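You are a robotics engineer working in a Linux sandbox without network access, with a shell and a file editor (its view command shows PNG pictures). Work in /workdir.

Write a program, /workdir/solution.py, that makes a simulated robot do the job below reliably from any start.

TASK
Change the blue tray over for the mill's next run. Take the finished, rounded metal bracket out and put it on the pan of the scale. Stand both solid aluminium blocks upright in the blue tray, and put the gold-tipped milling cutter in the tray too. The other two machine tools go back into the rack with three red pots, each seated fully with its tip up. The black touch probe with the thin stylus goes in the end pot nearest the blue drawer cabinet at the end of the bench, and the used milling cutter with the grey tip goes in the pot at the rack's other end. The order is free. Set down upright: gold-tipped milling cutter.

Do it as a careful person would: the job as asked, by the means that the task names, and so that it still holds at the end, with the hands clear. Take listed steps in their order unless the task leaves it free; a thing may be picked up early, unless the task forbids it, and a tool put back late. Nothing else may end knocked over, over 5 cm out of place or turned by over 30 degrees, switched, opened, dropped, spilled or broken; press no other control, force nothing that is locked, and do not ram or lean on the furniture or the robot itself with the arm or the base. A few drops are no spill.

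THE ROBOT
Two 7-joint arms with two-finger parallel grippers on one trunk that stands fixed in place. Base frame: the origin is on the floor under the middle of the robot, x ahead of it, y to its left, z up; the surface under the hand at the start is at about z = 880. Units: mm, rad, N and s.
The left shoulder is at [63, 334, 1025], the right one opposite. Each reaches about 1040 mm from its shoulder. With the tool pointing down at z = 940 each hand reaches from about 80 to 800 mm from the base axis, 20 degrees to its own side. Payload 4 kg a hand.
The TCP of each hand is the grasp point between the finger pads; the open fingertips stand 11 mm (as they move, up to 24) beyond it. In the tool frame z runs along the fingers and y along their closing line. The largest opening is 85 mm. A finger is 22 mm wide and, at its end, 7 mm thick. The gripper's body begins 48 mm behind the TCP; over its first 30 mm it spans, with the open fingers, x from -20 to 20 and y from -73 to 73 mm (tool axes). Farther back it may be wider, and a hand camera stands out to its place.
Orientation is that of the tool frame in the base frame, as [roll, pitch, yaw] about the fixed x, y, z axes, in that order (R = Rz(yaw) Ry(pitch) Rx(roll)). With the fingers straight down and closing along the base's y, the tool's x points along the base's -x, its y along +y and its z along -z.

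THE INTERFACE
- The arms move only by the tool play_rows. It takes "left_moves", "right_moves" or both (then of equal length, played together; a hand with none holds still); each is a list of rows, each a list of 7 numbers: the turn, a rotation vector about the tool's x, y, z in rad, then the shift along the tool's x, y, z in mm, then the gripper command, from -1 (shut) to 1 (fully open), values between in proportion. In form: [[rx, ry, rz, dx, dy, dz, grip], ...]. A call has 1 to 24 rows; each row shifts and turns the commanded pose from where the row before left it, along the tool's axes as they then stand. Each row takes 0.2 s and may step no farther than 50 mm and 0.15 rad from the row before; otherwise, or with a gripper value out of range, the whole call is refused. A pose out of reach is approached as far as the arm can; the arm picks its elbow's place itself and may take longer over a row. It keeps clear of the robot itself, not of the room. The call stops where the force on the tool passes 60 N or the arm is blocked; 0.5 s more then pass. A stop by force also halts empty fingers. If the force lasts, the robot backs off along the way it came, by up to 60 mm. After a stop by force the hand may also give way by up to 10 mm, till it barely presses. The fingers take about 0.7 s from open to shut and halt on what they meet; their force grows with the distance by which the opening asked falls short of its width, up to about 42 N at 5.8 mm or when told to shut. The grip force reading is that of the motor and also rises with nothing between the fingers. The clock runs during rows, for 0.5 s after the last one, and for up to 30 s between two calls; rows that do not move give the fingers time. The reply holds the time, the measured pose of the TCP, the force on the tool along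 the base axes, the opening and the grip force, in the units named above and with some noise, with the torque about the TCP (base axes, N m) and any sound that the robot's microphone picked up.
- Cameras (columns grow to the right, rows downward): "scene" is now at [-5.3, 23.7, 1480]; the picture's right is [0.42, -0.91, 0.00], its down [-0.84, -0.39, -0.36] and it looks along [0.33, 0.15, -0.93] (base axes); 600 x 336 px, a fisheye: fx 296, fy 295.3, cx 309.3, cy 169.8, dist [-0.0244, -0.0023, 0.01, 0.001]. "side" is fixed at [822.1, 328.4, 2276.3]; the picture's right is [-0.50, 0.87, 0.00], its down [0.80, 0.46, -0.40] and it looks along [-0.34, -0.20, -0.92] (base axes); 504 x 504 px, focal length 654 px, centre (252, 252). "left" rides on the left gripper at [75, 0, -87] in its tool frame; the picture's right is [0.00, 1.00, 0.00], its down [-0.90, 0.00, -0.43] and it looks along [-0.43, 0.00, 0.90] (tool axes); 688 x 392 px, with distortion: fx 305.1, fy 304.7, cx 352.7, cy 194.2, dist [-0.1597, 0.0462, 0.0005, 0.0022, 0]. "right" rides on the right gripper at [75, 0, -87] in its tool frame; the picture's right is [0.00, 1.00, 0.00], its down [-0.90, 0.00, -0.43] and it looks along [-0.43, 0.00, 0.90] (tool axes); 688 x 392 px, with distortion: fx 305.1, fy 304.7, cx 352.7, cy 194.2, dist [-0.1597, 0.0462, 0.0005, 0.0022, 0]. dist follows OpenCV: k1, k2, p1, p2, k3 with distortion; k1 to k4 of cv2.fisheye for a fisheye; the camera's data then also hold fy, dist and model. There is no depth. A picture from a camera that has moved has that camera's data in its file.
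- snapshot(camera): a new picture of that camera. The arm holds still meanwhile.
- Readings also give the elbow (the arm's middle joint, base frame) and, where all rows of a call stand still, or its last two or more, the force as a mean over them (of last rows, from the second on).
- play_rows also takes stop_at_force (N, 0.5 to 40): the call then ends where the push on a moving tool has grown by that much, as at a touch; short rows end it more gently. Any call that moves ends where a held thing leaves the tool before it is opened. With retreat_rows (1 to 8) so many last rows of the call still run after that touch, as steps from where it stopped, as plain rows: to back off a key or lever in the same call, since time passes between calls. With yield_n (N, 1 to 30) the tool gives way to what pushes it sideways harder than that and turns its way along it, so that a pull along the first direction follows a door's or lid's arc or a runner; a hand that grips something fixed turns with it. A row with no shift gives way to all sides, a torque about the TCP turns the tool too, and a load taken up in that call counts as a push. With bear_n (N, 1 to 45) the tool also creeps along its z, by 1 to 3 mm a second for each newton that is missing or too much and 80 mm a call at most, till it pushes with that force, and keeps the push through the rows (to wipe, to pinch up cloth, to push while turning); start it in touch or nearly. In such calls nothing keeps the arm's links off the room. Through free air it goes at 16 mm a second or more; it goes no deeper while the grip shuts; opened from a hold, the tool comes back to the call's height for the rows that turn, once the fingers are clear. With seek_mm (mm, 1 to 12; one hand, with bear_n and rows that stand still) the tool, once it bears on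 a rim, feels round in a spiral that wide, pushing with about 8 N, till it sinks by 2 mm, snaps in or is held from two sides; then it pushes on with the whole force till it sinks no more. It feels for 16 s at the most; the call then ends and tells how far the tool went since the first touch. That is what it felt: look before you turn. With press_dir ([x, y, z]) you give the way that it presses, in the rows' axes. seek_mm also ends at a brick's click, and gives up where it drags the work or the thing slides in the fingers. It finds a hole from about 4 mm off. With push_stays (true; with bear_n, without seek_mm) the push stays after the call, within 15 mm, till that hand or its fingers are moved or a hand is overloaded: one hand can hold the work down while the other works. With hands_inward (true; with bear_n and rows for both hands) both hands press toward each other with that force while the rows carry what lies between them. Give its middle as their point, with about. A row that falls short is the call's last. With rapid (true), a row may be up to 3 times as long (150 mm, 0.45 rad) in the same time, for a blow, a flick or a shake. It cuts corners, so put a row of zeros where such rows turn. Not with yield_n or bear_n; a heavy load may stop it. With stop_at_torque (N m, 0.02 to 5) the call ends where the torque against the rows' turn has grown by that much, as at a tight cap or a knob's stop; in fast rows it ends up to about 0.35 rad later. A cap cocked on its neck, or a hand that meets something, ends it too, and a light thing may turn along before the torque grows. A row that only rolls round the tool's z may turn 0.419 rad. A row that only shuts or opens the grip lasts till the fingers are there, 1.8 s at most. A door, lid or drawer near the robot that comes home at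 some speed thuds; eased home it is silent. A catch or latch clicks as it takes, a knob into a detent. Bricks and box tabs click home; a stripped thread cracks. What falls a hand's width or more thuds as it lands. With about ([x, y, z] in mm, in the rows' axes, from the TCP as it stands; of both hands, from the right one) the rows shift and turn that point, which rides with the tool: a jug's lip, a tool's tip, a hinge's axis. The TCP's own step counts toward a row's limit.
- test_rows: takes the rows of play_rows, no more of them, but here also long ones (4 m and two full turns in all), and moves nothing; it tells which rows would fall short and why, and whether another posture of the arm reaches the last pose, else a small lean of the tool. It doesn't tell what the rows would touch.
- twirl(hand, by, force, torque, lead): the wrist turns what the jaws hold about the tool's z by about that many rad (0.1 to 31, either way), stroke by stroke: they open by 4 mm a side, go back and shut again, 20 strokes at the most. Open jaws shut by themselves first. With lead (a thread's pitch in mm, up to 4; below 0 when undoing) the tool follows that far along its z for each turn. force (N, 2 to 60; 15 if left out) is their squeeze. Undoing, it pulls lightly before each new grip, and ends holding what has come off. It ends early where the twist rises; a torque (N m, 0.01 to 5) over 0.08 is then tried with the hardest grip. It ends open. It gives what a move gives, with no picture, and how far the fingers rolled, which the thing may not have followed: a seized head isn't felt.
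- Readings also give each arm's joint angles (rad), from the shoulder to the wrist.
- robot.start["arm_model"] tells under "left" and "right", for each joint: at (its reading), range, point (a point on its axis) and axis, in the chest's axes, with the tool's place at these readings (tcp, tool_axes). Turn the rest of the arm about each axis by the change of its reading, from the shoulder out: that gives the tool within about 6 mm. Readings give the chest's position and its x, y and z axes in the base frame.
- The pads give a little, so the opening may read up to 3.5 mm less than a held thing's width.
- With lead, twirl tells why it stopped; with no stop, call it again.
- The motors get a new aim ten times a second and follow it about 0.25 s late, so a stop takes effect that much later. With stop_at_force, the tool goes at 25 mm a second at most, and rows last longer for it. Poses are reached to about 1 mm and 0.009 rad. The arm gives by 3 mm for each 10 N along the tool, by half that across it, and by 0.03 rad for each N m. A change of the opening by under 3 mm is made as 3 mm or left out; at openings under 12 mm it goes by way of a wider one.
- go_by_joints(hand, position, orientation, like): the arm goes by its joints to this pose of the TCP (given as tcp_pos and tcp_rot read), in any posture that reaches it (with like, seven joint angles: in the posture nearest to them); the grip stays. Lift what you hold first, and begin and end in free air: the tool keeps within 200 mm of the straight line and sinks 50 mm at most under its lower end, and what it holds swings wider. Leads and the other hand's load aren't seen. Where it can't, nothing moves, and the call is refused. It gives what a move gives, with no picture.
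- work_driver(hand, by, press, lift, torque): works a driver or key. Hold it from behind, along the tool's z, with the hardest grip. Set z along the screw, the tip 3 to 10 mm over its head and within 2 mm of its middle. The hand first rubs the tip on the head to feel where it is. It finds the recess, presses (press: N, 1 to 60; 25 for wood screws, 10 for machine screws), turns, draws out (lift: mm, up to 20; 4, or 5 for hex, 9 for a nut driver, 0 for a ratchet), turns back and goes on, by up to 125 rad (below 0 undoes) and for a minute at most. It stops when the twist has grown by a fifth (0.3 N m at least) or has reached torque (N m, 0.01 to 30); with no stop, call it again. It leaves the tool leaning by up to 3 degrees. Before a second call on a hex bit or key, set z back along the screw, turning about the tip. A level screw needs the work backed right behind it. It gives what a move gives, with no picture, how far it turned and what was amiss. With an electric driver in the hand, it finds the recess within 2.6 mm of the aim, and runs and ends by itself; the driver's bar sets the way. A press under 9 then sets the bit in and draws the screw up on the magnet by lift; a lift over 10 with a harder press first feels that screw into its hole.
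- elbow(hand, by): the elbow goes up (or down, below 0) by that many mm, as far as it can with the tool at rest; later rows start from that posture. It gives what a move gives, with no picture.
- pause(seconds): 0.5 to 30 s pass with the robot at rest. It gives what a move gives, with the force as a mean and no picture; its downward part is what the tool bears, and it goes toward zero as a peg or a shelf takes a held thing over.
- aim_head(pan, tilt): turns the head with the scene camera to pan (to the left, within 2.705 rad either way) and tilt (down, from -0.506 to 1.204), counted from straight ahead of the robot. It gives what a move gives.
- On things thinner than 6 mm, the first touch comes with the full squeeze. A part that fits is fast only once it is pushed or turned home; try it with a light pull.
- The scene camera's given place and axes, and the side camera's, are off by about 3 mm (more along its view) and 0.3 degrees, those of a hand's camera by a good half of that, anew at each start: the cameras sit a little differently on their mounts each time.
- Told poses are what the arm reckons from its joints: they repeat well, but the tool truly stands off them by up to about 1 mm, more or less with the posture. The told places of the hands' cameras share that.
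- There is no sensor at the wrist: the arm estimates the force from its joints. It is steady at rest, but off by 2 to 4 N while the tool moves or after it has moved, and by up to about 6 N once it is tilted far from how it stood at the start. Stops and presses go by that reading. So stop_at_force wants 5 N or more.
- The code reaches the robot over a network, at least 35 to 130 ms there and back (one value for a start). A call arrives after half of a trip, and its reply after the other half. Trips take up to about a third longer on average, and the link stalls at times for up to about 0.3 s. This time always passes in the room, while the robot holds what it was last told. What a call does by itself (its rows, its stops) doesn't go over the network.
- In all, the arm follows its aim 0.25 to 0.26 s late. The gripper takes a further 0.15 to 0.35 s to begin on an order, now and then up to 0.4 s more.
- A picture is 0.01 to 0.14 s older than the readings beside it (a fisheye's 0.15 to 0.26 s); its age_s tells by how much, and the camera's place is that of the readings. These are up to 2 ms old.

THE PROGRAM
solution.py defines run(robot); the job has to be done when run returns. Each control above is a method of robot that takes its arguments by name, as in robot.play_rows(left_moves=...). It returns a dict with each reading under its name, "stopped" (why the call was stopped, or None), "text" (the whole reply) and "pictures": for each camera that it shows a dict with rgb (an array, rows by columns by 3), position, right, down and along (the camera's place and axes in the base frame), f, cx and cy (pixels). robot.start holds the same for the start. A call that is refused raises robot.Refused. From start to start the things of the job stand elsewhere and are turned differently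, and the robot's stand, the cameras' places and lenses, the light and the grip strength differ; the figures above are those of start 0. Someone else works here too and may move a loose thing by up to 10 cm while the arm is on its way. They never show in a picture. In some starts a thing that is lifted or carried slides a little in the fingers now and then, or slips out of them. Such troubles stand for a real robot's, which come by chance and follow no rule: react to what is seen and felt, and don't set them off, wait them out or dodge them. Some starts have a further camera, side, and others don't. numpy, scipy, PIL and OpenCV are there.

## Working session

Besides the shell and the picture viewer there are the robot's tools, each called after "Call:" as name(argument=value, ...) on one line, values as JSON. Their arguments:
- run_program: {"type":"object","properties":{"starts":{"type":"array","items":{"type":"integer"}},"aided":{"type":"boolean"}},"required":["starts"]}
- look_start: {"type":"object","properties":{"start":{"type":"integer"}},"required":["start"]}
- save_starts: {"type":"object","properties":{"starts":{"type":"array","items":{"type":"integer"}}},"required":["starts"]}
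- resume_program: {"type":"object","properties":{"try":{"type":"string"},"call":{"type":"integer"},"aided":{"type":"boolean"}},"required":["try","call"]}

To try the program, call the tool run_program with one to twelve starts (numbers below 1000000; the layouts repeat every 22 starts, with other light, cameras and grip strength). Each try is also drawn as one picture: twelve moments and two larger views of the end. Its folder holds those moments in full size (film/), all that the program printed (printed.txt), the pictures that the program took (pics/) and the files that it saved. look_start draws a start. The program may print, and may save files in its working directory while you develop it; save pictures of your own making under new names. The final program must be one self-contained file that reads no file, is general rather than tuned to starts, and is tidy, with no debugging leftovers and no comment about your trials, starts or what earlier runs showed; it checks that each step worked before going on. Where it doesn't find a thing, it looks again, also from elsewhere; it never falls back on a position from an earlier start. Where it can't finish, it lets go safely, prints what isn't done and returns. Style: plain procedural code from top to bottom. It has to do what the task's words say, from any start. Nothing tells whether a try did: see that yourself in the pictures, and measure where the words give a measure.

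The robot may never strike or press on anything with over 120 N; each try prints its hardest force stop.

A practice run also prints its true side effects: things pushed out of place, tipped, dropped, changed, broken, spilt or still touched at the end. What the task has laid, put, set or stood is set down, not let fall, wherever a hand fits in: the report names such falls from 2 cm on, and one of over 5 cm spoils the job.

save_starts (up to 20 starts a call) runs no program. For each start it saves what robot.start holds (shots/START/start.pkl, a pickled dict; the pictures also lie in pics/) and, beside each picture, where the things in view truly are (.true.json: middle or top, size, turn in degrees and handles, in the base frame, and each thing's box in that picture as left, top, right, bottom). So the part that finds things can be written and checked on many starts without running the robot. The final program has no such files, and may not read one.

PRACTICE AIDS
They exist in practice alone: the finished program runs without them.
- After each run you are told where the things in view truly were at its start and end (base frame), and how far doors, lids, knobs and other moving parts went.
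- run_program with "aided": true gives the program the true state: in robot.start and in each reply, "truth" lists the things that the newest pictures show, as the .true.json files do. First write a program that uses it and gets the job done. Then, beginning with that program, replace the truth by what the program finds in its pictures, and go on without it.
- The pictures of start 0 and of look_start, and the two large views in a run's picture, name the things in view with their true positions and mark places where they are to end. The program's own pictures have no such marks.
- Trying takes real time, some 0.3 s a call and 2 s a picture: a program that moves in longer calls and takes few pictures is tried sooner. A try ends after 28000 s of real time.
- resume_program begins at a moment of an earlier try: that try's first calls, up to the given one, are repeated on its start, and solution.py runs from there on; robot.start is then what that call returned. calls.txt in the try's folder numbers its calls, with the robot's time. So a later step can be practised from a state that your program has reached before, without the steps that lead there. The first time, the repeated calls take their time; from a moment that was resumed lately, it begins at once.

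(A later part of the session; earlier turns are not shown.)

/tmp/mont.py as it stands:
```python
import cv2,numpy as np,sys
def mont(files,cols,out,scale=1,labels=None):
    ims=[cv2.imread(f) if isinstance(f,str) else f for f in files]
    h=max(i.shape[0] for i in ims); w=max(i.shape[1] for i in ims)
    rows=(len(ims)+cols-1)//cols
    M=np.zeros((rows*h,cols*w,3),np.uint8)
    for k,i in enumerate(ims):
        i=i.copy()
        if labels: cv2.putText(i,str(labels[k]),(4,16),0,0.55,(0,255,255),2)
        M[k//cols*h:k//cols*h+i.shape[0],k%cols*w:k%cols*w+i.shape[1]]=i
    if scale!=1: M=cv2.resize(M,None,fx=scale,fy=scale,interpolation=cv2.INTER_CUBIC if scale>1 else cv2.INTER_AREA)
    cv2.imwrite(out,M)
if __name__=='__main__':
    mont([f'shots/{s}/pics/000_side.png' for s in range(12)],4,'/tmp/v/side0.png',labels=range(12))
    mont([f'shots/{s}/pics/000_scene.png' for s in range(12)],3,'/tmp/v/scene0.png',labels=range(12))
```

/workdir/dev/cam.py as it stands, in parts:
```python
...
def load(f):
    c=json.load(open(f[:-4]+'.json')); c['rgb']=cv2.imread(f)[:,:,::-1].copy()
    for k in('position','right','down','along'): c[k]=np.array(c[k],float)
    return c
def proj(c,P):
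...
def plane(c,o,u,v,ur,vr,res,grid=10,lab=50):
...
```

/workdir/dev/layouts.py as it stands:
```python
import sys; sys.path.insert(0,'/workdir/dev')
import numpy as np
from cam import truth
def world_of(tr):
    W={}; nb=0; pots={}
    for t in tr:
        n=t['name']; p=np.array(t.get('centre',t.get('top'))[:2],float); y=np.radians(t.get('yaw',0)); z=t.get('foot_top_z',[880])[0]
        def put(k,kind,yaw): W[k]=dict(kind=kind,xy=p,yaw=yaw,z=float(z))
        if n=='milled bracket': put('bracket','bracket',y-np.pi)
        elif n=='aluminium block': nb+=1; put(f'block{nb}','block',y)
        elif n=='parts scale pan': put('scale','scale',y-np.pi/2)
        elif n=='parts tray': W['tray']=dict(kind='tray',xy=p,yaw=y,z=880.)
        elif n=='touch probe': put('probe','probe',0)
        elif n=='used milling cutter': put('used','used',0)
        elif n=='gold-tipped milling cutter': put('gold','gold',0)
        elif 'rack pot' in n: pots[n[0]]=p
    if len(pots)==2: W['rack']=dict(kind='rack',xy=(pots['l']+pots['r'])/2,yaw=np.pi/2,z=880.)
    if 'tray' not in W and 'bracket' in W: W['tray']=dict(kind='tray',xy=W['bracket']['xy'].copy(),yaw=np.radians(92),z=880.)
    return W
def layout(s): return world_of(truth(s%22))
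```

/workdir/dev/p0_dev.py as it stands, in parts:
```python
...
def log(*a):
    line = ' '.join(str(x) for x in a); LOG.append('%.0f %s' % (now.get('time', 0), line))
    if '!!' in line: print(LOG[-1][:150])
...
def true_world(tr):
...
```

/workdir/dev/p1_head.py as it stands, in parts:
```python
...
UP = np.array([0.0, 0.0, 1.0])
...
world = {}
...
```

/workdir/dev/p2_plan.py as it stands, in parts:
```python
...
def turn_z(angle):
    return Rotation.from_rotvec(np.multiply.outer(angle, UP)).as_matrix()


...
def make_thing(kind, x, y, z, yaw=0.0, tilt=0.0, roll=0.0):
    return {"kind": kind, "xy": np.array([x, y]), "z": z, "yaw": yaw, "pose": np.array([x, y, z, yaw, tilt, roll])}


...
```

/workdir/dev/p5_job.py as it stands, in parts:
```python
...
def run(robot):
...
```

View /tmp/v/a.png

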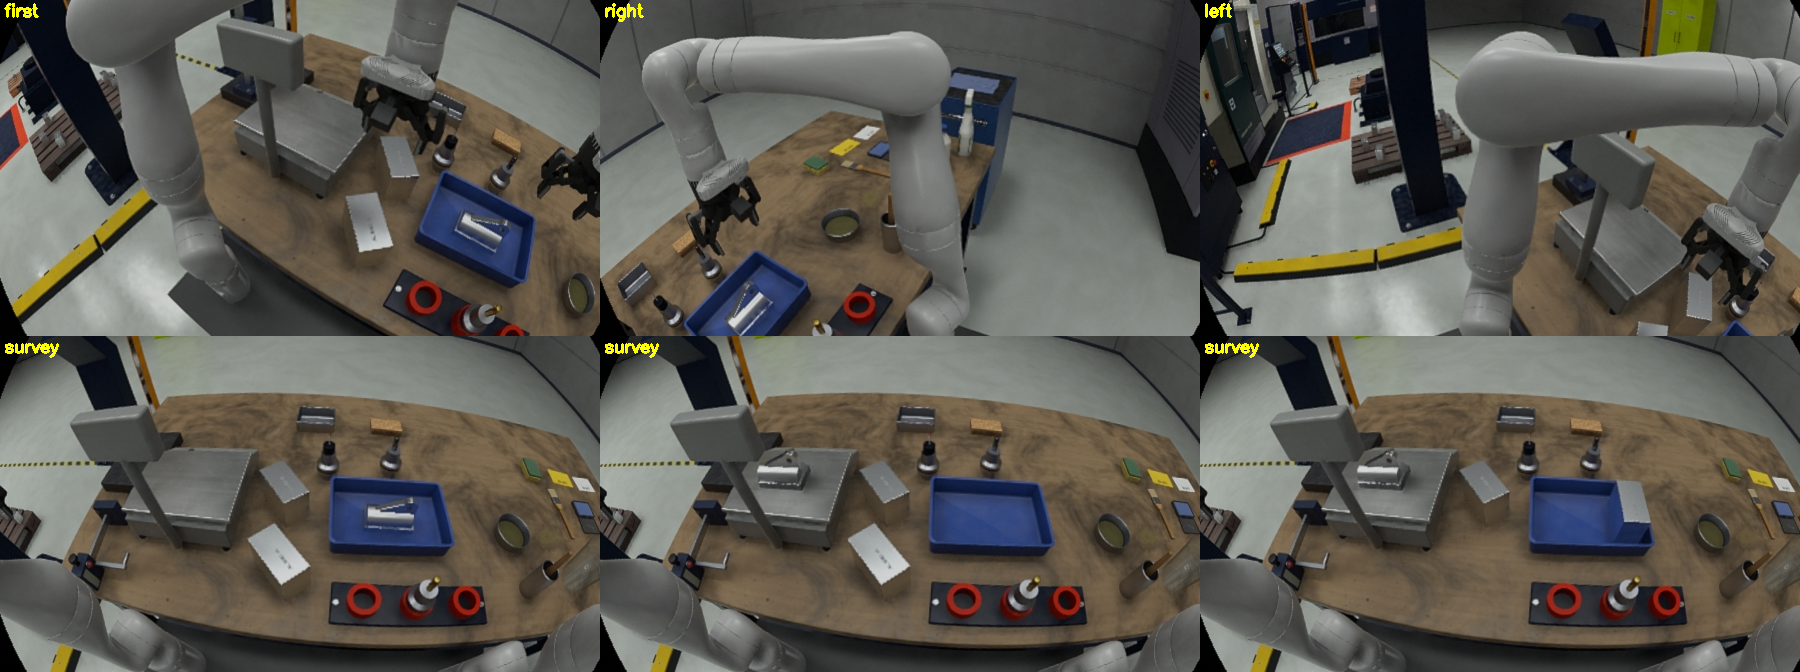

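```bash
cd /workdir; cat > /tmp/dd.py <<'E'
import pickle,sys,cv2,numpy as np,glob
sys.path.insert(0,'/tmp'); sys.path.insert(0,'/workdir/dev')
from mont import mont
def data(run):
    D=pickle.load(open(run+'/data.pkl','rb'))
    for d in D: d['run']=run.split('/')[-1]
    return D
def rgb(d): return cv2.imdecode(d['pic']['png'],1)
def bgr(d): return rgb(d)[:,:,::-1].copy()
E
python3 -c "
import sys; sys.path.insert(0,'/tmp')
from dd import *
ims=[];L=[]
for r in sorted(glob.glob('runs/01[12]_*')):
    D=data(r); S={}
    for d in D:
        for t in d['truth']:
            if not any(w in t['name'] for w in('bracket','alumin','tray','probe','cutter','rack','tare')): S.setdefault(t['name'],(t.get('centre',t.get('top')),t.get('size')))
    print(r[9:],S['parts scale pan'][0][:2],{k:v for k,v in S.items() if 'gauge' in k or 'plate' in k}, len(S))
    ims.append(bgr(D[3])); L.append(r[9:])
print(S)
mont(ims,3,'/tmp/v/a.png',labels=L)
"
```

```text
start1 [480.0, 447.0] {'height gauge slider': ([555.0, 719.0, 1150.0], None), 'height gauge': ([550.0, 717.0, 1090.0], [90.0, 90.0, 330.0])} 11
start14 [685.0, 330.0] {'height gauge slider': ([760.0, 603.0, 1150.0], None), 'height gauge': ([755.0, 600.0, 1090.0], [90.0, 90.0, 330.0]), 'granite surface plate': ([835.0, 600.0, 902.0], [220.0, 260.0, 45.0])} 10
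start4 [670.0, 380.0] {'height gauge slider': ([745.0, 653.0, 1150.0], None), 'height gauge': ([740.0, 650.0, 1090.0], [90.0, 90.0, 330.0]), 'granite surface plate': ([820.0, 650.0, 902.0], [220.0, 260.0, 45.0])} 13
start110 [480.0, 384.0] {'height gauge power button': ([205.0, 588.0, 955.0], None), 'height gauge slider': ([195.0, 611.0, 927.0], None), 'height gauge': ([239.0, 621.0, 925.0], [90.0, 90.0, 330.0]), 'granite surface plate': ([630.0, 654.0, 902.0], [220.0, 260.0, 45.0])} 13
start112 [580.0, 382.0] {'height gauge': ([650.0, 652.0, 1090.0], [90.0, 90.0, 330.0]), 'granite surface plate': ([730.0, 652.0, 902.0], [220.0, 260.0, 45.0])} 11
start113 [480.0, 532.0] {'height gauge slider': ([555.0, 804.0, 1150.0], None), 'height gauge': ([550.0, 802.0, 1090.0], [90.0, 90.0, 330.0])} 12
start115 [582.0, 430.0] {'height gauge': ([652.0, 700.0, 1090.0], [90.0, 90.0, 330.0])} 11
start116 [480.0, 417.0] {'height gauge slider': ([555.0, 689.0, 1150.0], None), 'height gauge': ([550.0, 687.0, 1090.0], [90.0, 90.0, 330.0])} 11
start117 [530.0, 556.0] {'height gauge slider': ([605.0, 828.0, 1150.0], None), 'height gauge': ([600.0, 826.0, 1090.0], [90.0, 90.0, 330.0])} 12
start118 [480.0, 389.0] {'height gauge slider': ([555.0, 661.0, 1150.0], None), 'height gauge': ([550.0, 659.0, 1090.0], [90.0, 90.0, 330.0])} 11
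start119 [523.0, 330.0] {'height gauge slider': ([598.0, 602.0, 1150.0], None), 'height gauge': ([593.0, 600.0, 1090.0], [90.0, 90.0, 330.0]), 'granite surface plate': ([673.0, 600.0, 902.0], [220.0, 260.0, 45.0])} 12
start120 [554.0, 380.0] {'height gauge': ([624.0, 650.0, 1090.0], [90.0, 90.0, 330.0]), 'granite surface plate': ([704.0, 650.0, 902.0], [220.0, 260.0, 45.0])} 9
start123 [584.0, 280.0] {'height gauge slider': ([659.0, 552.0, 1150.0], None), 'height gauge': ([654.0, 550.0, 1090.0], [90.0, 90.0, 330.0]), 'granite surface plate': ([734.0, 550.0, 902.0], [220.0, 260.0, 45.0])} 11
start126 [537.0, 480.0] {'height gauge': ([607.0, 750.0, 1090.0], [90.0, 90.0, 330.0]), 'granite surface plate': ([687.0, 750.0, 902.0], [220.0, 260.0, 45.0])} 12
start131 [611.0, 280.0] {'height gauge slider': ([686.0, 552.0, 1150.0], None), 'height gauge': ([681.0, 550.0, 1090.0], [90.0, 90.0, 330.0]), 'granite surface plate': ([761.0, 550.0, 902.0], [220.0, 260.0, 45.0])} 11
{'parts scale pan': ([611.0, 280.0, 985.0], [296.0, 220.0]), 'parts scale': ([631.0, 280.0, 1090.0], [320.0, 360.0, 420.0]), 'oil brush': ([330.0, -600.0, 979.0], [22.0, 22.0, 190.0]), 'brush pot': ([330.0, -600.0, 935.0], [60.0, 60.0, 110.0]), 'measuring jug': ([350.0, -800.0, 952.0], [173.0, 120.0, 145.0]), 'oil dish': ([500.0, -580.0, 898.0], [120.0, 117.0, 35.0]), 'sanding block': ([1006.0, -275.0, 895.0], [110.0, 62.0, 30.0]), 'swarf tin': ([925.0, 25.0, 902.0], [130.0, 100.0, 45.0]), 'height gauge slider': ([686.0, 552.0, 1150.0], None), 'height gauge': ([681.0, 550.0, 1090.0], [90.0, 90.0, 330.0]), 'granite surface plate': ([761.0, 550.0, 902.0], [220.0, 260.0, 45.0])}
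```

View /tmp/v/a.png

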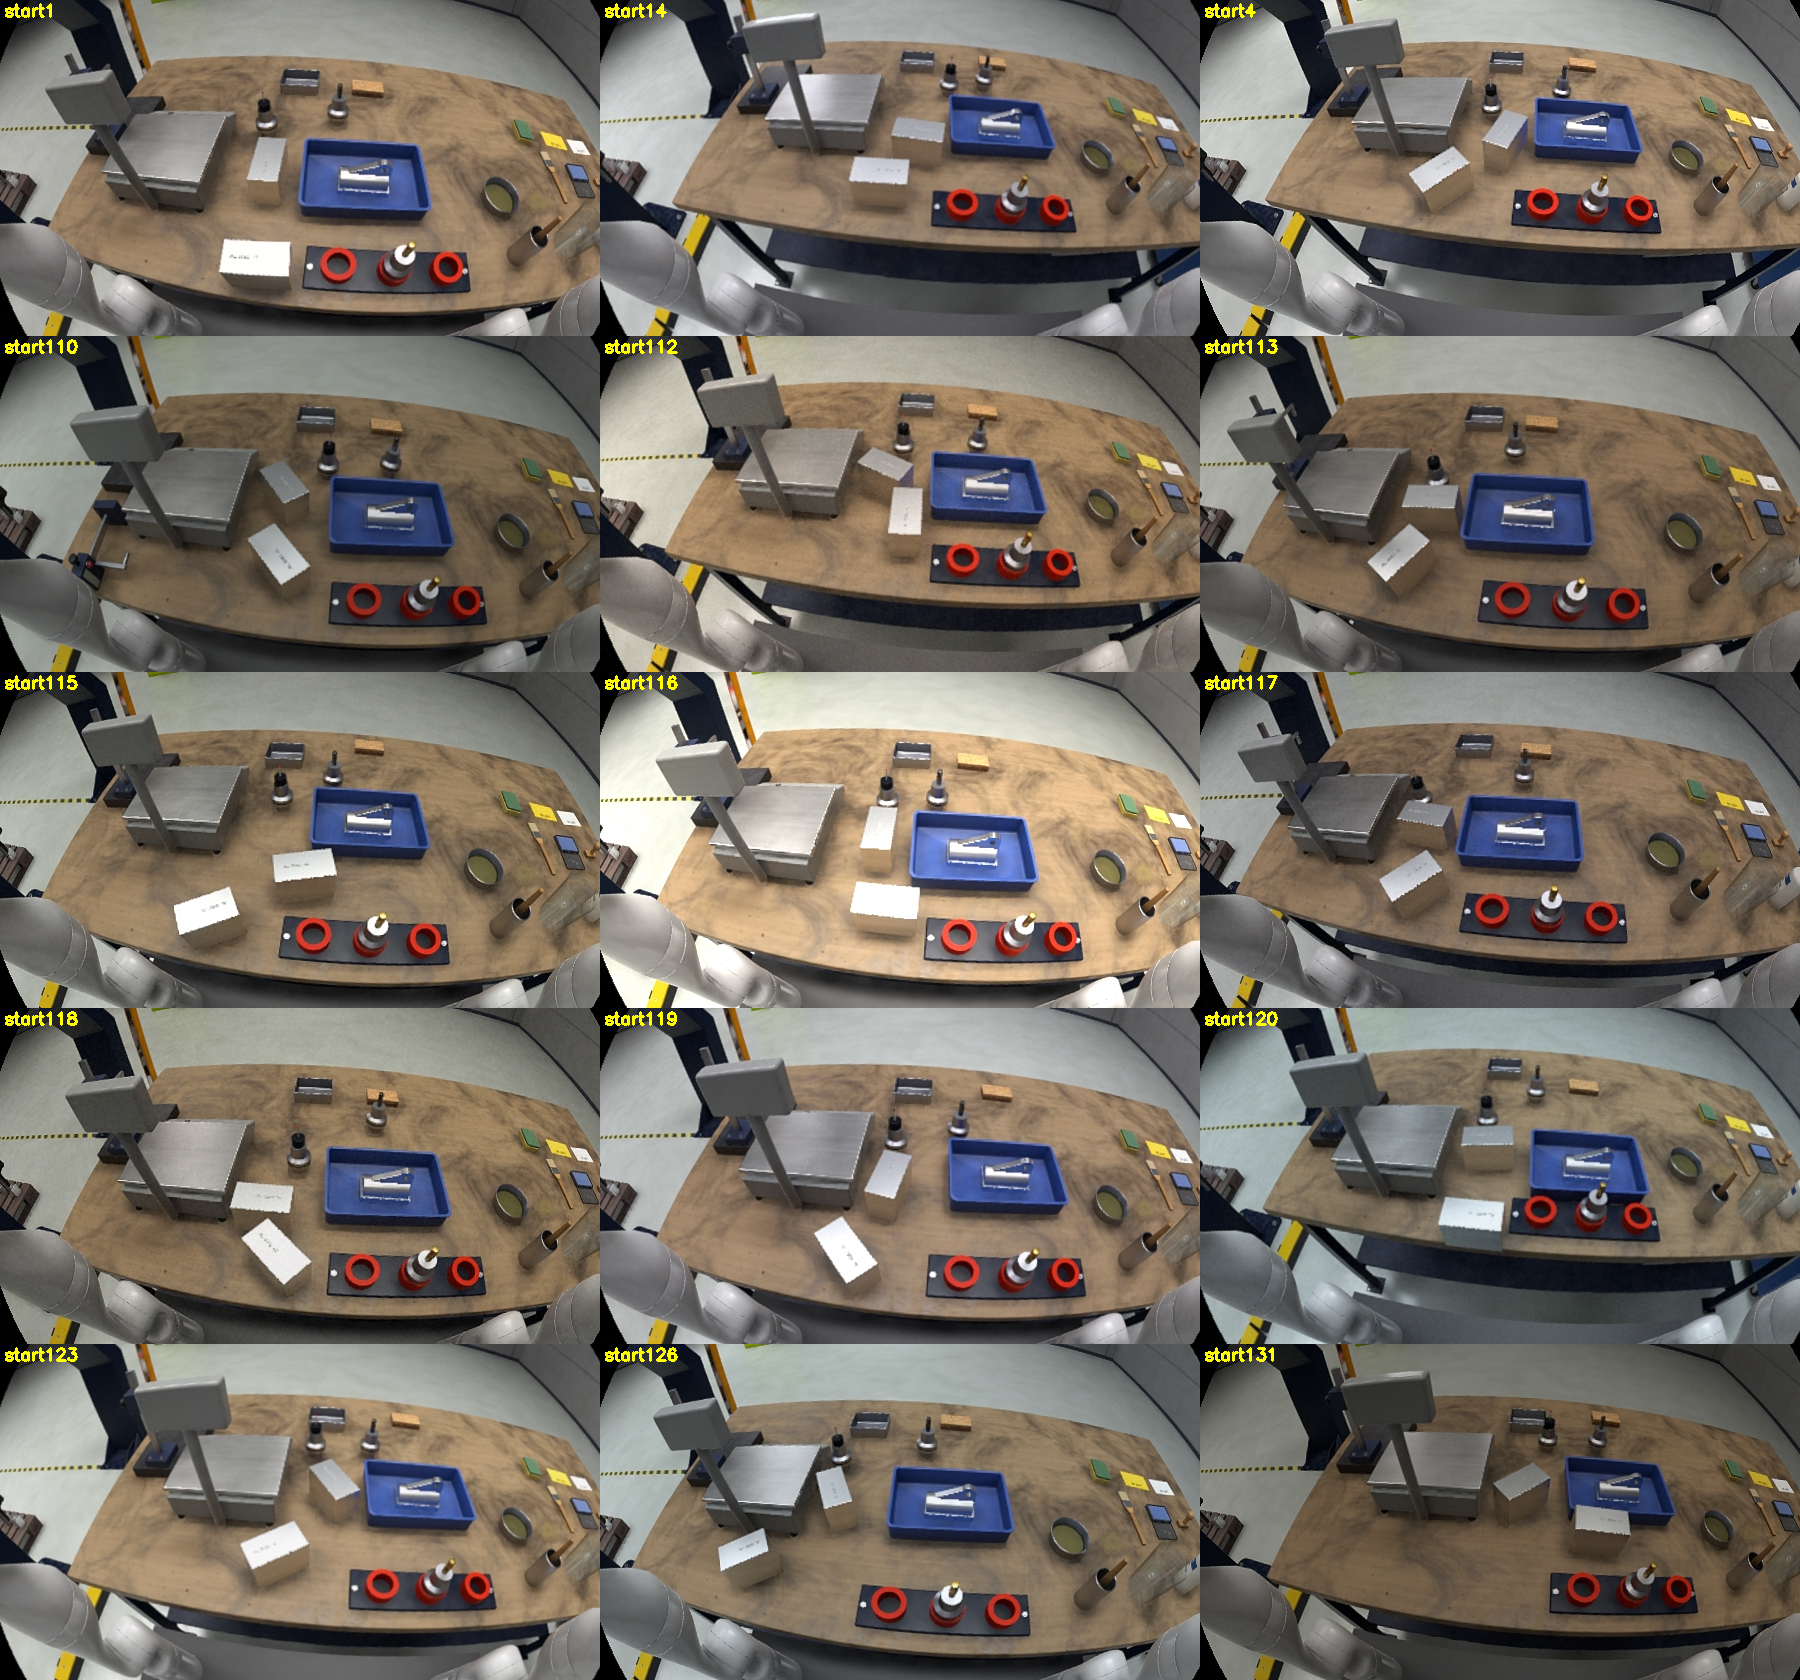

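```bash
cd /workdir; python3 -c "
import sys; sys.path.insert(0,'/tmp')
from dd import *
ims=[];L=[]
def pick(run,tag,k):
    D=[d for d in data('runs/'+run) if d['tag']==tag]; ims.append(bgr(D[k])); L.append(run[9:]+' '+tag+str(k))
pick('011_start4','close bracket',0);pick('011_start4','close bracket',1);pick('011_start4','close bracket',-1)
pick('012_start112','close bracket',0);pick('012_start119','load bracket',1);pick('011_start14','close bracket',3)
pick('011_start14','close used',0);pick('011_start14','load used',1);pick('012_start118','load used',1)
pick('012_start120','close probe',0);pick('012_start120','load probe',1);pick('012_start120','load gold',1)
mont(ims,3,'/tmp/v/a.png',labels=L)
"
```

```text
(no output)
```

View /tmp/v/a.png

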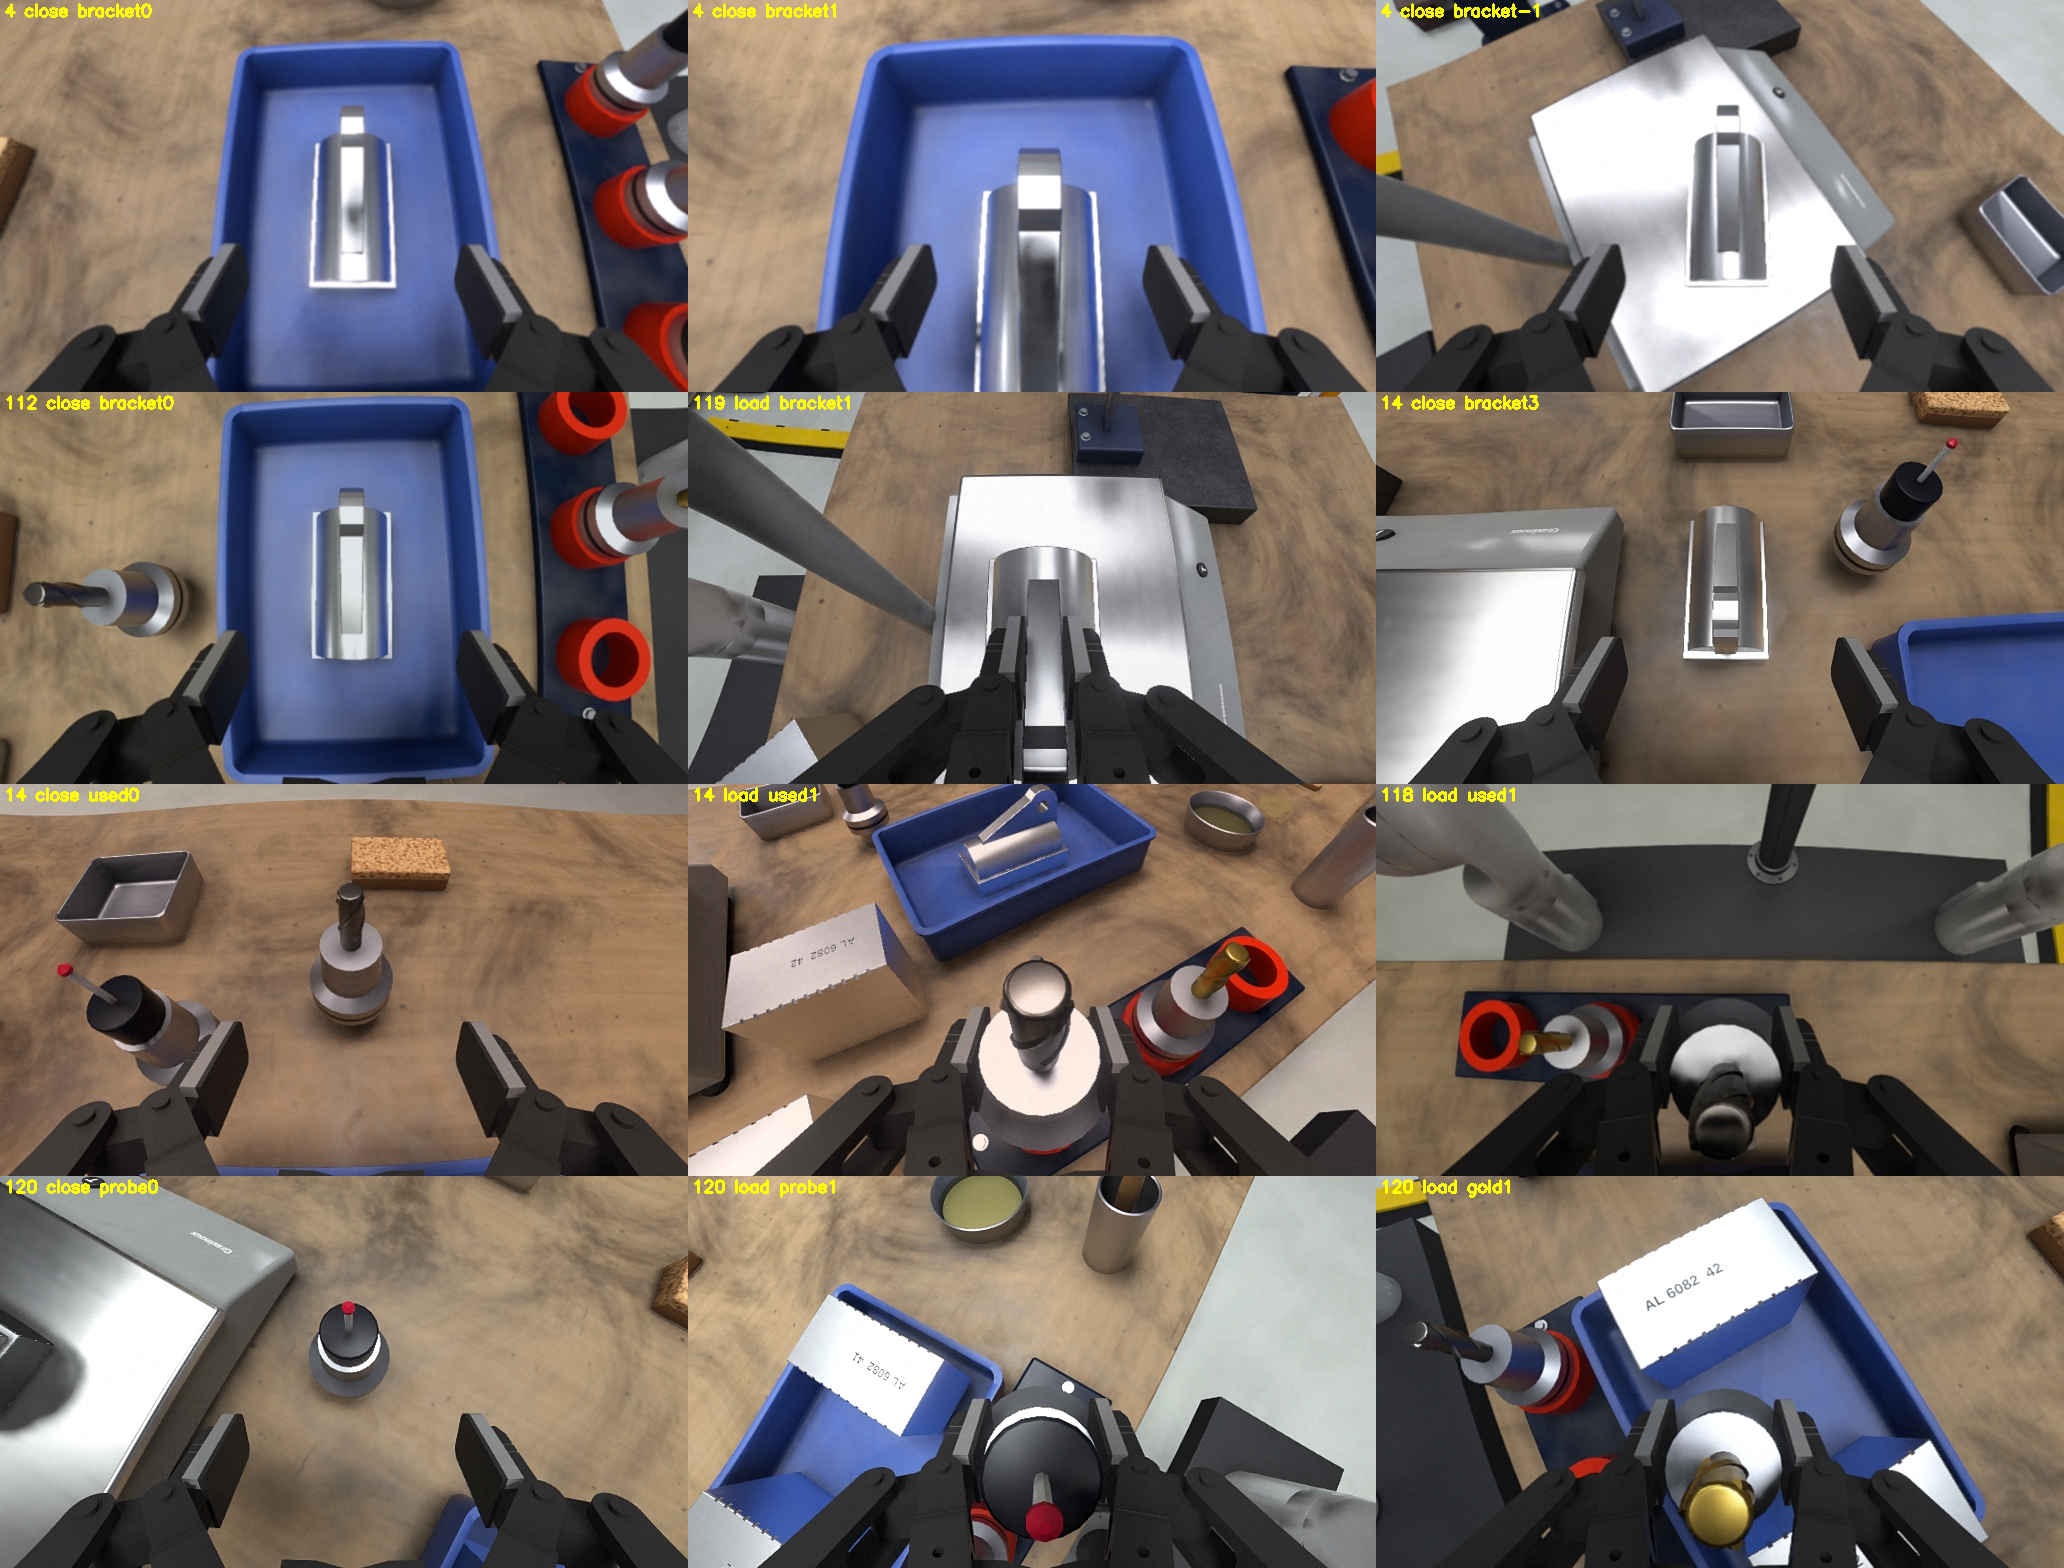

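```bash
cd /workdir; cat >> /tmp/dd.py <<'E'
exec(''.join(open(f'/workdir/dev/{f}.py').read() for f in('p1_head','p0_dev','p2_plan','p2b_choose','p4_move')))
def pic(d):
    c=dict(d['pic']); c['rgb']=rgb(d)
    for k in('position','right','down','along'): c[k]=np.array(c[k],float)
    return c
def tworld(d):
    world.clear(); world.update(d['world']); return true_world(d['truth'])
def alldata(pat='runs/01[12]_*'):
    return [d for r in sorted(glob.glob('/workdir/'+pat)) for d in data(r)]
E
cat > /tmp/g6.py <<'E'
import sys; sys.path.insert(0,'/tmp')
from dd import *
from cam import proj
from scipy.ndimage import maximum_filter
def prep(c):
    L=np.log(cv2.GaussianBlur(c['rgb'].astype(np.float32),(0,0),0.7)+40)
    gx=cv2.Sobel(L,-1,1,0)/8; gy=cv2.Sobel(L,-1,0,1)/8
    a=(gx*gx).sum(2);b=(gy*gy).sum(2);d=2*(gx*gy).sum(2)
    n=cv2.dilate(a+b,np.ones((5,5)))+0.03**2
    return np.dstack([(a-b)/n,d/n]).astype(np.float32)
def sc(c,T,P,D):
    q=proj(c,P); t=proj(c,P+D)-q; ang=2*np.arctan2(t[...,0],-t[...,1])
    sh=q.shape[:-1]; q=q.reshape(-1,sh[-1],2).astype(np.float32)
    v=cv2.remap(T,q[...,0],q[...,1],cv2.INTER_LINEAR).reshape(*sh,2)
    return (v[...,0]*np.cos(ang)+v[...,1]*np.sin(ang)).mean(-1)
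# sections: name -> (kind, axis along, range along, u range, z range)
S={'br_y':('bracket',0,(-50,50),(-45,45),(-5,105)),'br_x':('bracket',1,(-6,6),(-75,75),(-5,105)),'br_x2':('bracket',1,(22,31),(-75,75),(-5,60)),
   'tray_y':('tray',0,(-110,110),(80,115),(-5,70)),'tray_x':('tray',1,(-70,70),(130,165),(-5,70)),
   'rack_y':('rack',0,(-160,160),(30,60),(-5,30)),'rack_x':('rack',1,(-35,35),(160,200),(-5,30)),
   'sc_x':('scale',1,(-80,80),(-190,230),(-5,440)),'sc_y':('scale',0,(-90,90),(-180,180),(-5,130)),'sc_y2':('scale',0,(-155,-125),(-120,120),(290,440))}
A={k:0 for k in S}; N=dict(A)
for d in alldata():
    W=tworld(d); c=None
    for k,(n,ax,ra,ru,rz) in S.items():
        if n not in W or (d['cam']=='scene' and n!='scale') or d['tag'].startswith('load'): continue
        if c is None: c=pic(d); T=prep(c)
        t=W[n]; q=proj(c,[*t['xy'],t['z']+50])
        if not(20<q[0]<660 and 20<q[1]<(260 if d['cam']!='scene' else 330)): continue
        res=1.5 if n=='scale' else .5
        U,Z=np.meshgrid(np.arange(*ru,res),np.arange(rz[1],rz[0],-res)); l=np.linspace(*ra,6)
        for sg in ((1,-1) if n in('tray','rack') else (1,)):
            P=np.zeros(U.shape+(6,3)); P[...,ax]=l; P[...,1-ax]=sg*U[...,None]; P[...,2]=Z[...,None]
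            R=turn_z(t['yaw']); A[k]=A[k]+sc(c,T,P@R.T+t['pose'][:3],R[:,ax]); N[k]+=1
ims=[]
for k,(n,ax,ra,ru,rz) in S.items():
    res=1.5 if n=='scale' else .5
    U,Z=np.meshgrid(np.arange(*ru,res),np.arange(rz[1],rz[0],-res)); h=A[k]/N[k]
    m=np.argwhere((h==maximum_filter(h,9))&(h>0.4*h.max())); m=sorted(m,key=lambda i:-h[tuple(i)])[:9]
    print(k,N[k],[(float(U[tuple(i)]),float(Z[tuple(i)]),round(float(h[tuple(i)]),2)) for i in m])
    ims.append(cv2.applyColorMap((np.clip(h/h.max(),0,1)*255).astype(np.uint8),cv2.COLORMAP_INFERNO))
mont(ims,5,'/tmp/v/a.png',1.2,labels=list(S))
E
python3 /tmp/g6.py
```

```text
Traceback (most recent call last):
  File "/tmp/g6.py", line 33, in <module>
    R=turn_z(t['yaw']); A[k]=A[k]+sc(c,T,P@R.T+t['pose'][:3],R[:,ax]); N[k]+=1
                                  ~~^^^^^^^^^^^^^^^^^^^^^^^^^^^^^^^^^
  File "/tmp/g6.py", line 14, in sc
    v=cv2.remap(T,q[...,0],q[...,1],cv2.INTER_LINEAR).reshape(*sh,2)
      ~~~~~~~~~^^^^^^^^^^^^^^^^^^^^^^^^^^^^^^^^^^^^^^
cv2.error: OpenCV(4.12.0) /io/opencv/modules/imgproc/src/imgwarp.cpp:1713: error: (-215:Assertion failed) dst.cols < SHRT_MAX && dst.rows < SHRT_MAX && src.cols < SHRT_MAX && src.rows < SHRT_MAX in function 'remap'
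```

View /tmp/v/a.png

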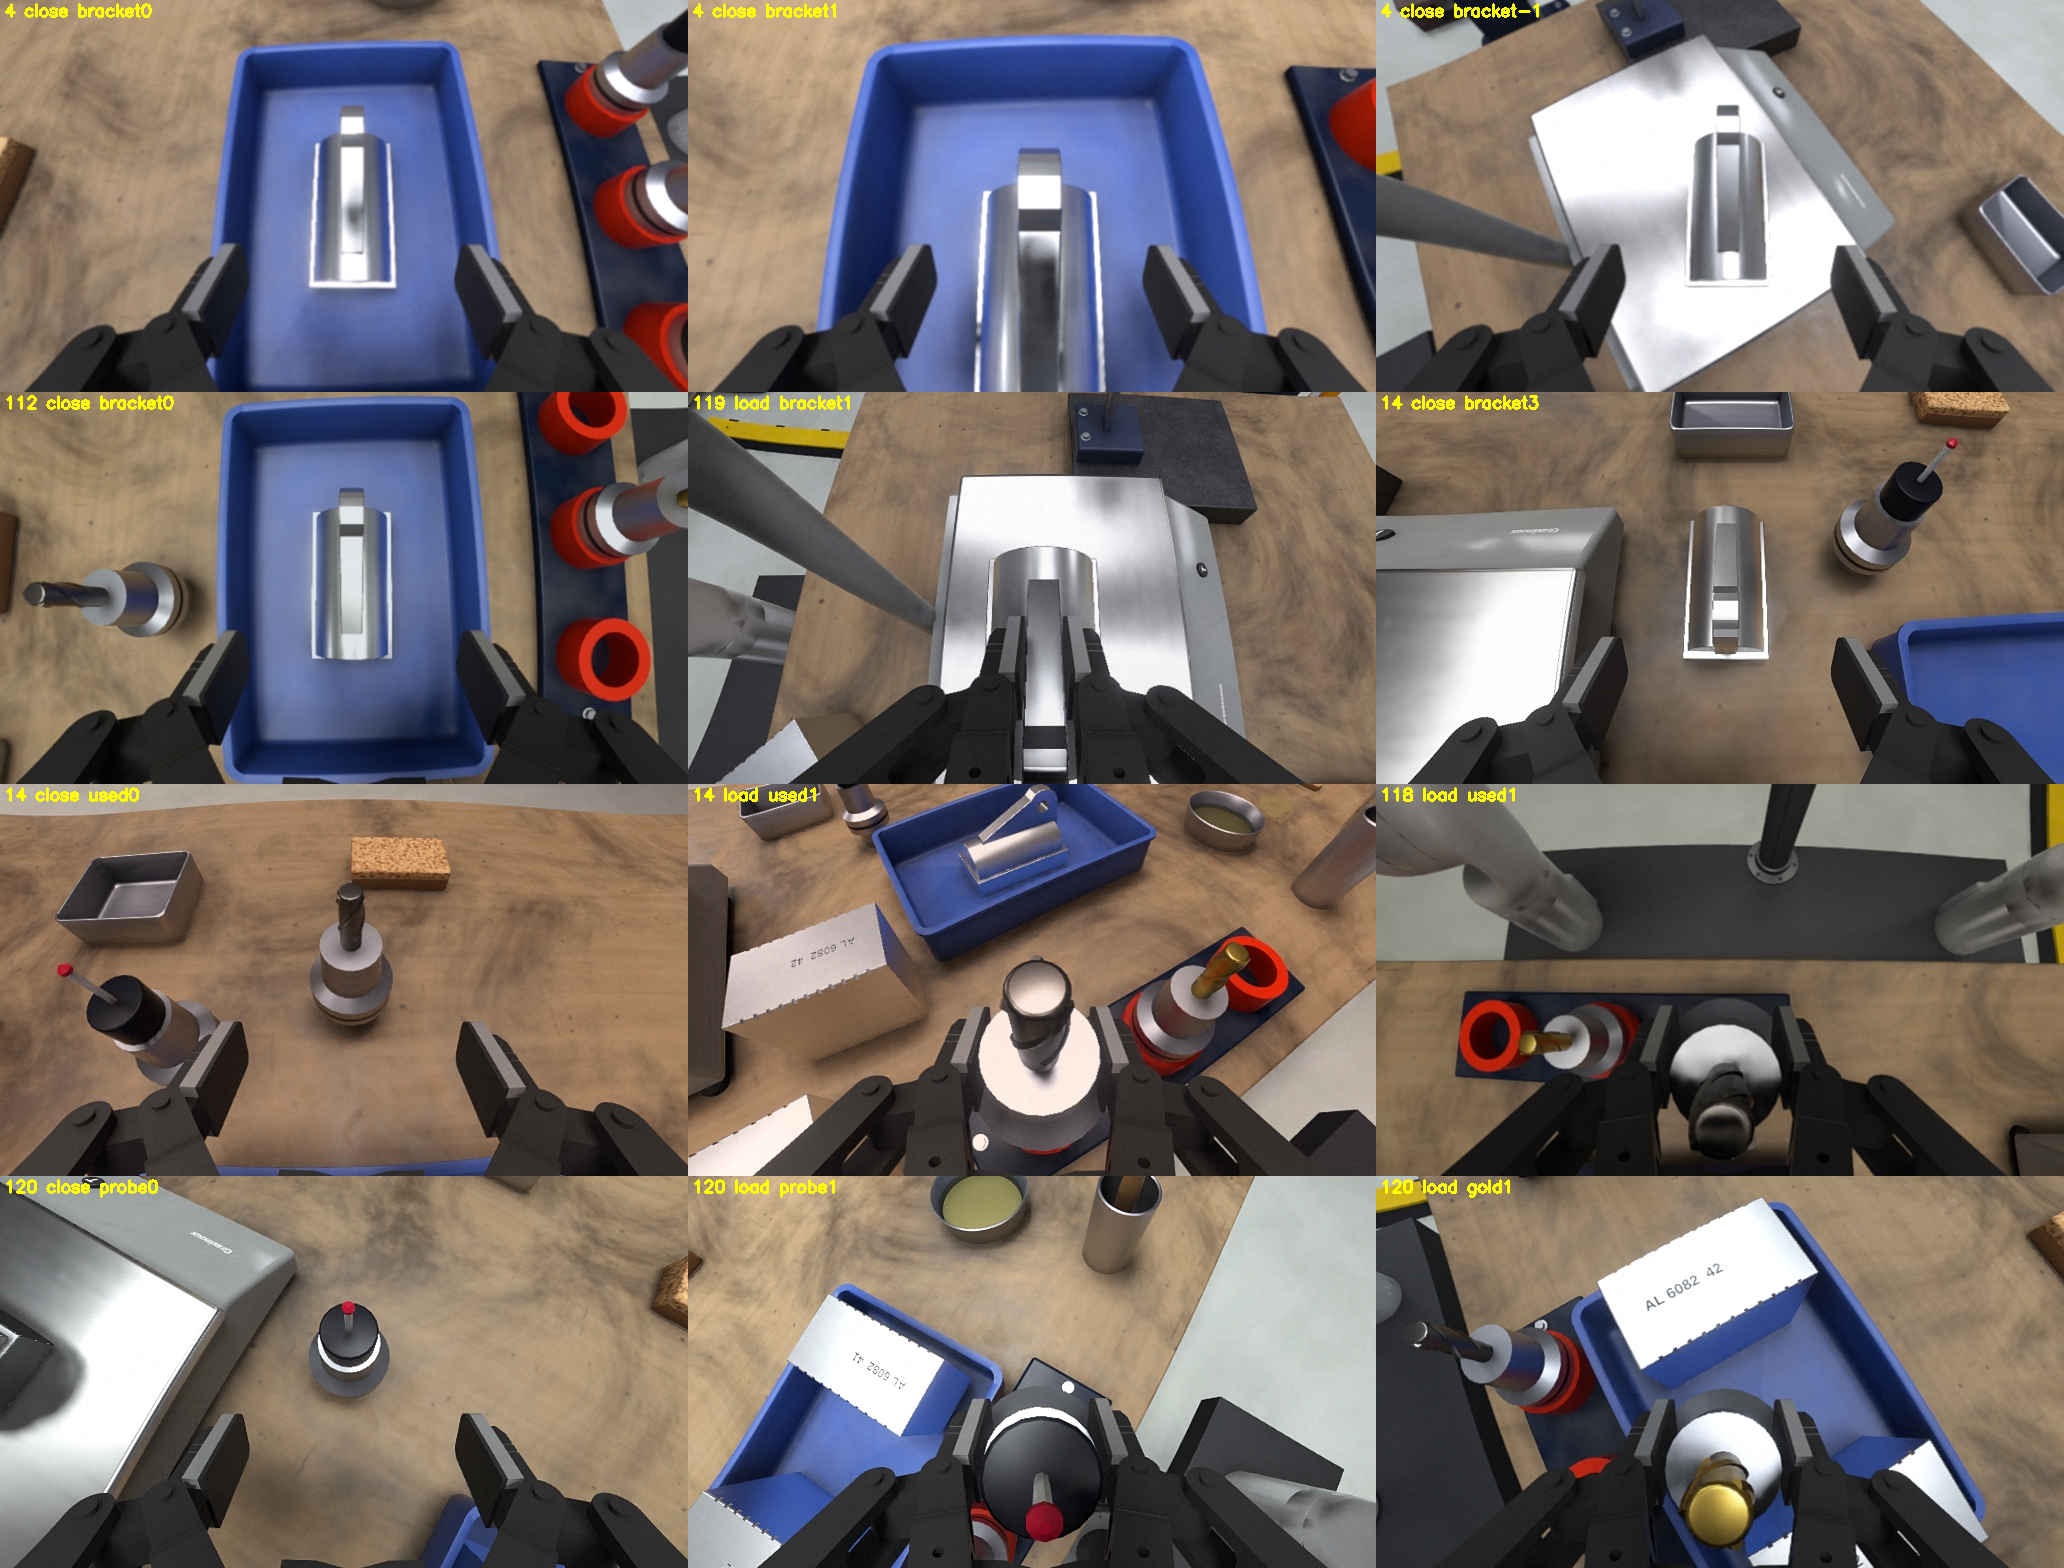

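```bash
cd /workdir; sed -i 's/q=q.reshape(-1,sh\[-1\],2)/q=q.reshape(sh[0],-1,2)/' /tmp/g6.py; time python3 /tmp/g6.py
```

```text
br_y 45 [(29.0, 34.5, 0.51), (28.5, 37.5, 0.51), (34.0, -4.5, 0.51), (33.5, -1.0, 0.51), (30.5, 22.0, 0.51), (32.5, 6.0, 0.5), (32.0, 10.0, 0.49), (31.5, 13.0, 0.49), (-29.0, 37.0, 0.45)]
br_x 45 [(65.0, 35.5, 0.36), (63.5, 40.0, 0.36), (67.5, 69.5, 0.36), (60.0, 84.0, 0.35), (48.5, 98.0, 0.34), (59.0, 89.5, 0.33), (-40.5, 54.0, 0.32), (31.5, 95.5, 0.32), (56.5, 76.0, 0.32)]
br_x2 45 [(64.0, 27.0, 0.24), (-61.5, 38.5, 0.16), (-64.5, 35.5, 0.12), (-65.0, 39.0, 0.12), (59.0, 41.0, 0.11), (67.0, 50.0, 0.11), (60.5, 36.5, 0.11), (67.0, 60.0, 0.1), (-65.0, 47.0, 0.1)]
tray_y 300 [(91.0, 9.5, 0.36), (94.0, -0.5, 0.34), (104.0, 61.0, 0.32), (96.0, 61.0, 0.3), (99.0, 55.0, 0.26), (84.0, 28.0, 0.25), (111.5, -4.5, 0.2), (94.5, 70.0, 0.19), (104.5, 49.0, 0.19)]
tray_x 300 [(155.0, 59.5, 0.19), (147.5, 58.5, 0.16), (143.0, 9.0, 0.16), (156.5, 53.5, 0.16), (154.5, -4.5, 0.15), (148.0, 2.5, 0.15), (146.0, 67.5, 0.14), (163.0, -4.5, 0.1), (163.5, 29.0, 0.1)]
rack_y 218 [(49.5, 10.0, 0.3), (56.0, 20.0, 0.12), (56.5, 13.5, 0.12)]
rack_x 218 [(189.5, 8.5, 0.21), (197.0, 0.0, 0.09)]
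sc_x 178 [(-151.0, 413.0, 0.5), (197.0, 45.5, 0.39), (-130.0, 86.0, 0.39), (-149.5, 8.0, 0.39), (-143.5, -1.0, 0.38), (-158.5, 23.0, 0.38), (-113.5, 104.0, 0.37), (215.0, 30.5, 0.36), (225.5, 21.5, 0.35)]
sc_y 178 [(-156.0, 104.5, 0.4), (-157.5, -0.5, 0.29), (156.0, 110.5, 0.27), (-139.5, 50.5, 0.22), (-177.0, 43.0, 0.21), (-165.0, 46.0, 0.2), (-132.0, 28.0, 0.17)]
sc_y2 178 [(-79.5, 413.0, 0.28), (88.5, 420.5, 0.16), (-85.5, 326.0, 0.14), (-39.0, 293.0, 0.12)]
real	0m35.706s
user	0m33.349s
sys	0m3.019s
```

```bash
cd /workdir; cat > /tmp/g7.py <<'E'
import sys; sys.path.insert(0,'/tmp')
from dd import *
from cam import proj,plane
C=[]
for d in alldata():
    W=tworld(d)
    if 'bracket' not in W or d['cam']=='scene' or d['tag']=='load bracket': continue
    t=W['bracket']; c=pic(d); q=proj(c,t['pose'][:3]+[0,0,50]); e=(c['position']-t['pose'][:3]-[0,0,40])@turn_z(t['yaw'])
    if 60<q[0]<630 and 45<q[1]<230: C.append((d,t,e))
ims=[]
for ax,n in((1,3),(0,3)):
    for d,t,e in sorted(C,key=lambda a:-abs(a[2][ax])/np.linalg.norm(a[2])**2)[:2*n:2]:
        R=turn_z(t['yaw']); c=pic(d); print(d['run'],d['tag'],e)
        if ax==1: ims.append(plane(c,t['pose'][:3]+R[:,1]*8*np.sign(e[1]),R[:,0],UP,(-80,80),(-25,110),.3))
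        else: ims.append(plane(c,t['pose'][:3]+R[:,0]*62*np.sign(e[0]),R[:,1],UP,(-80,80),(-25,110),.3))
mont(ims,3,'/tmp/v/a.png')
E
python3 /tmp/g7.py
```

```text
011_start14 load used [-135.3 -308.9  240. ]
011_start4 close bracket [-60.02  29.94 237.3 ]
011_start14 close bracket [133.9  19.7 242.3]
012_start113 close bracket [-67.2   0.4 124.5]
012_start126 close bracket [-67.1  -0.7 126.2]
011_start14 close bracket [133.9  19.7 242.3]
```

```bash
cd /workdir; cat > /tmp/g7.py <<'E'
import sys; sys.path.insert(0,'/tmp')
from dd import *
from cam import proj,plane,load
from layouts import layout
C=[]
for s in range(40):
    t=layout(s)['bracket']; t=make_thing('bracket',*t['xy'],t['z'],t['yaw'])
    for cam in('left','right'):
        c=load(f'shots/{s}/pics/000_{cam}.png'); q=proj(c,t['pose'][:3]+[0,0,50]); e=(c['position']-t['pose'][:3]-[0,0,40])@turn_z(t['yaw'])
        if 60<q[0]<630 and 45<q[1]<230: C.append((c,t,e))
for d in data('runs/011_start14'):
    if d['tag']=='load used' and 'bracket' in tworld(d): c=pic(d); t=tworld(d)['bracket']; keep=(c,t,(c['position']-t['pose'][:3]-[0,0,40])@turn_z(t['yaw']))
ims=[]
for ax,n in((1,2),(0,3)):
    for c,t,e in sorted(C,key=lambda a:-abs(a[2][ax])/np.linalg.norm(a[2])**2)[:2*n:2]+[keep]*(ax==1):
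        R=turn_z(t['yaw']); print(e)
        if ax==1: ims.append(plane(c,t['pose'][:3]+R[:,1]*8*np.sign(e[1]),R[:,0],UP,(-80,80),(-25,110),.3))
        else: ims.append(plane(c,t['pose'][:3]+R[:,0]*62*np.sign(e[0]),R[:,1],UP,(-80,80),(-25,110),.3))
mont(ims,3,'/tmp/v/a.png')
E
python3 /tmp/g7.py && echo ok
```

```text
[  12.8 -200.9  331.4]
[  35.7 -192.1  331.6]
[-135.3 -308.9  240. ]
[-314.9 -132.   331.6]
[-330.7 -199.3  332.5]
[-261.5 -167.6  332. ]
ok
```

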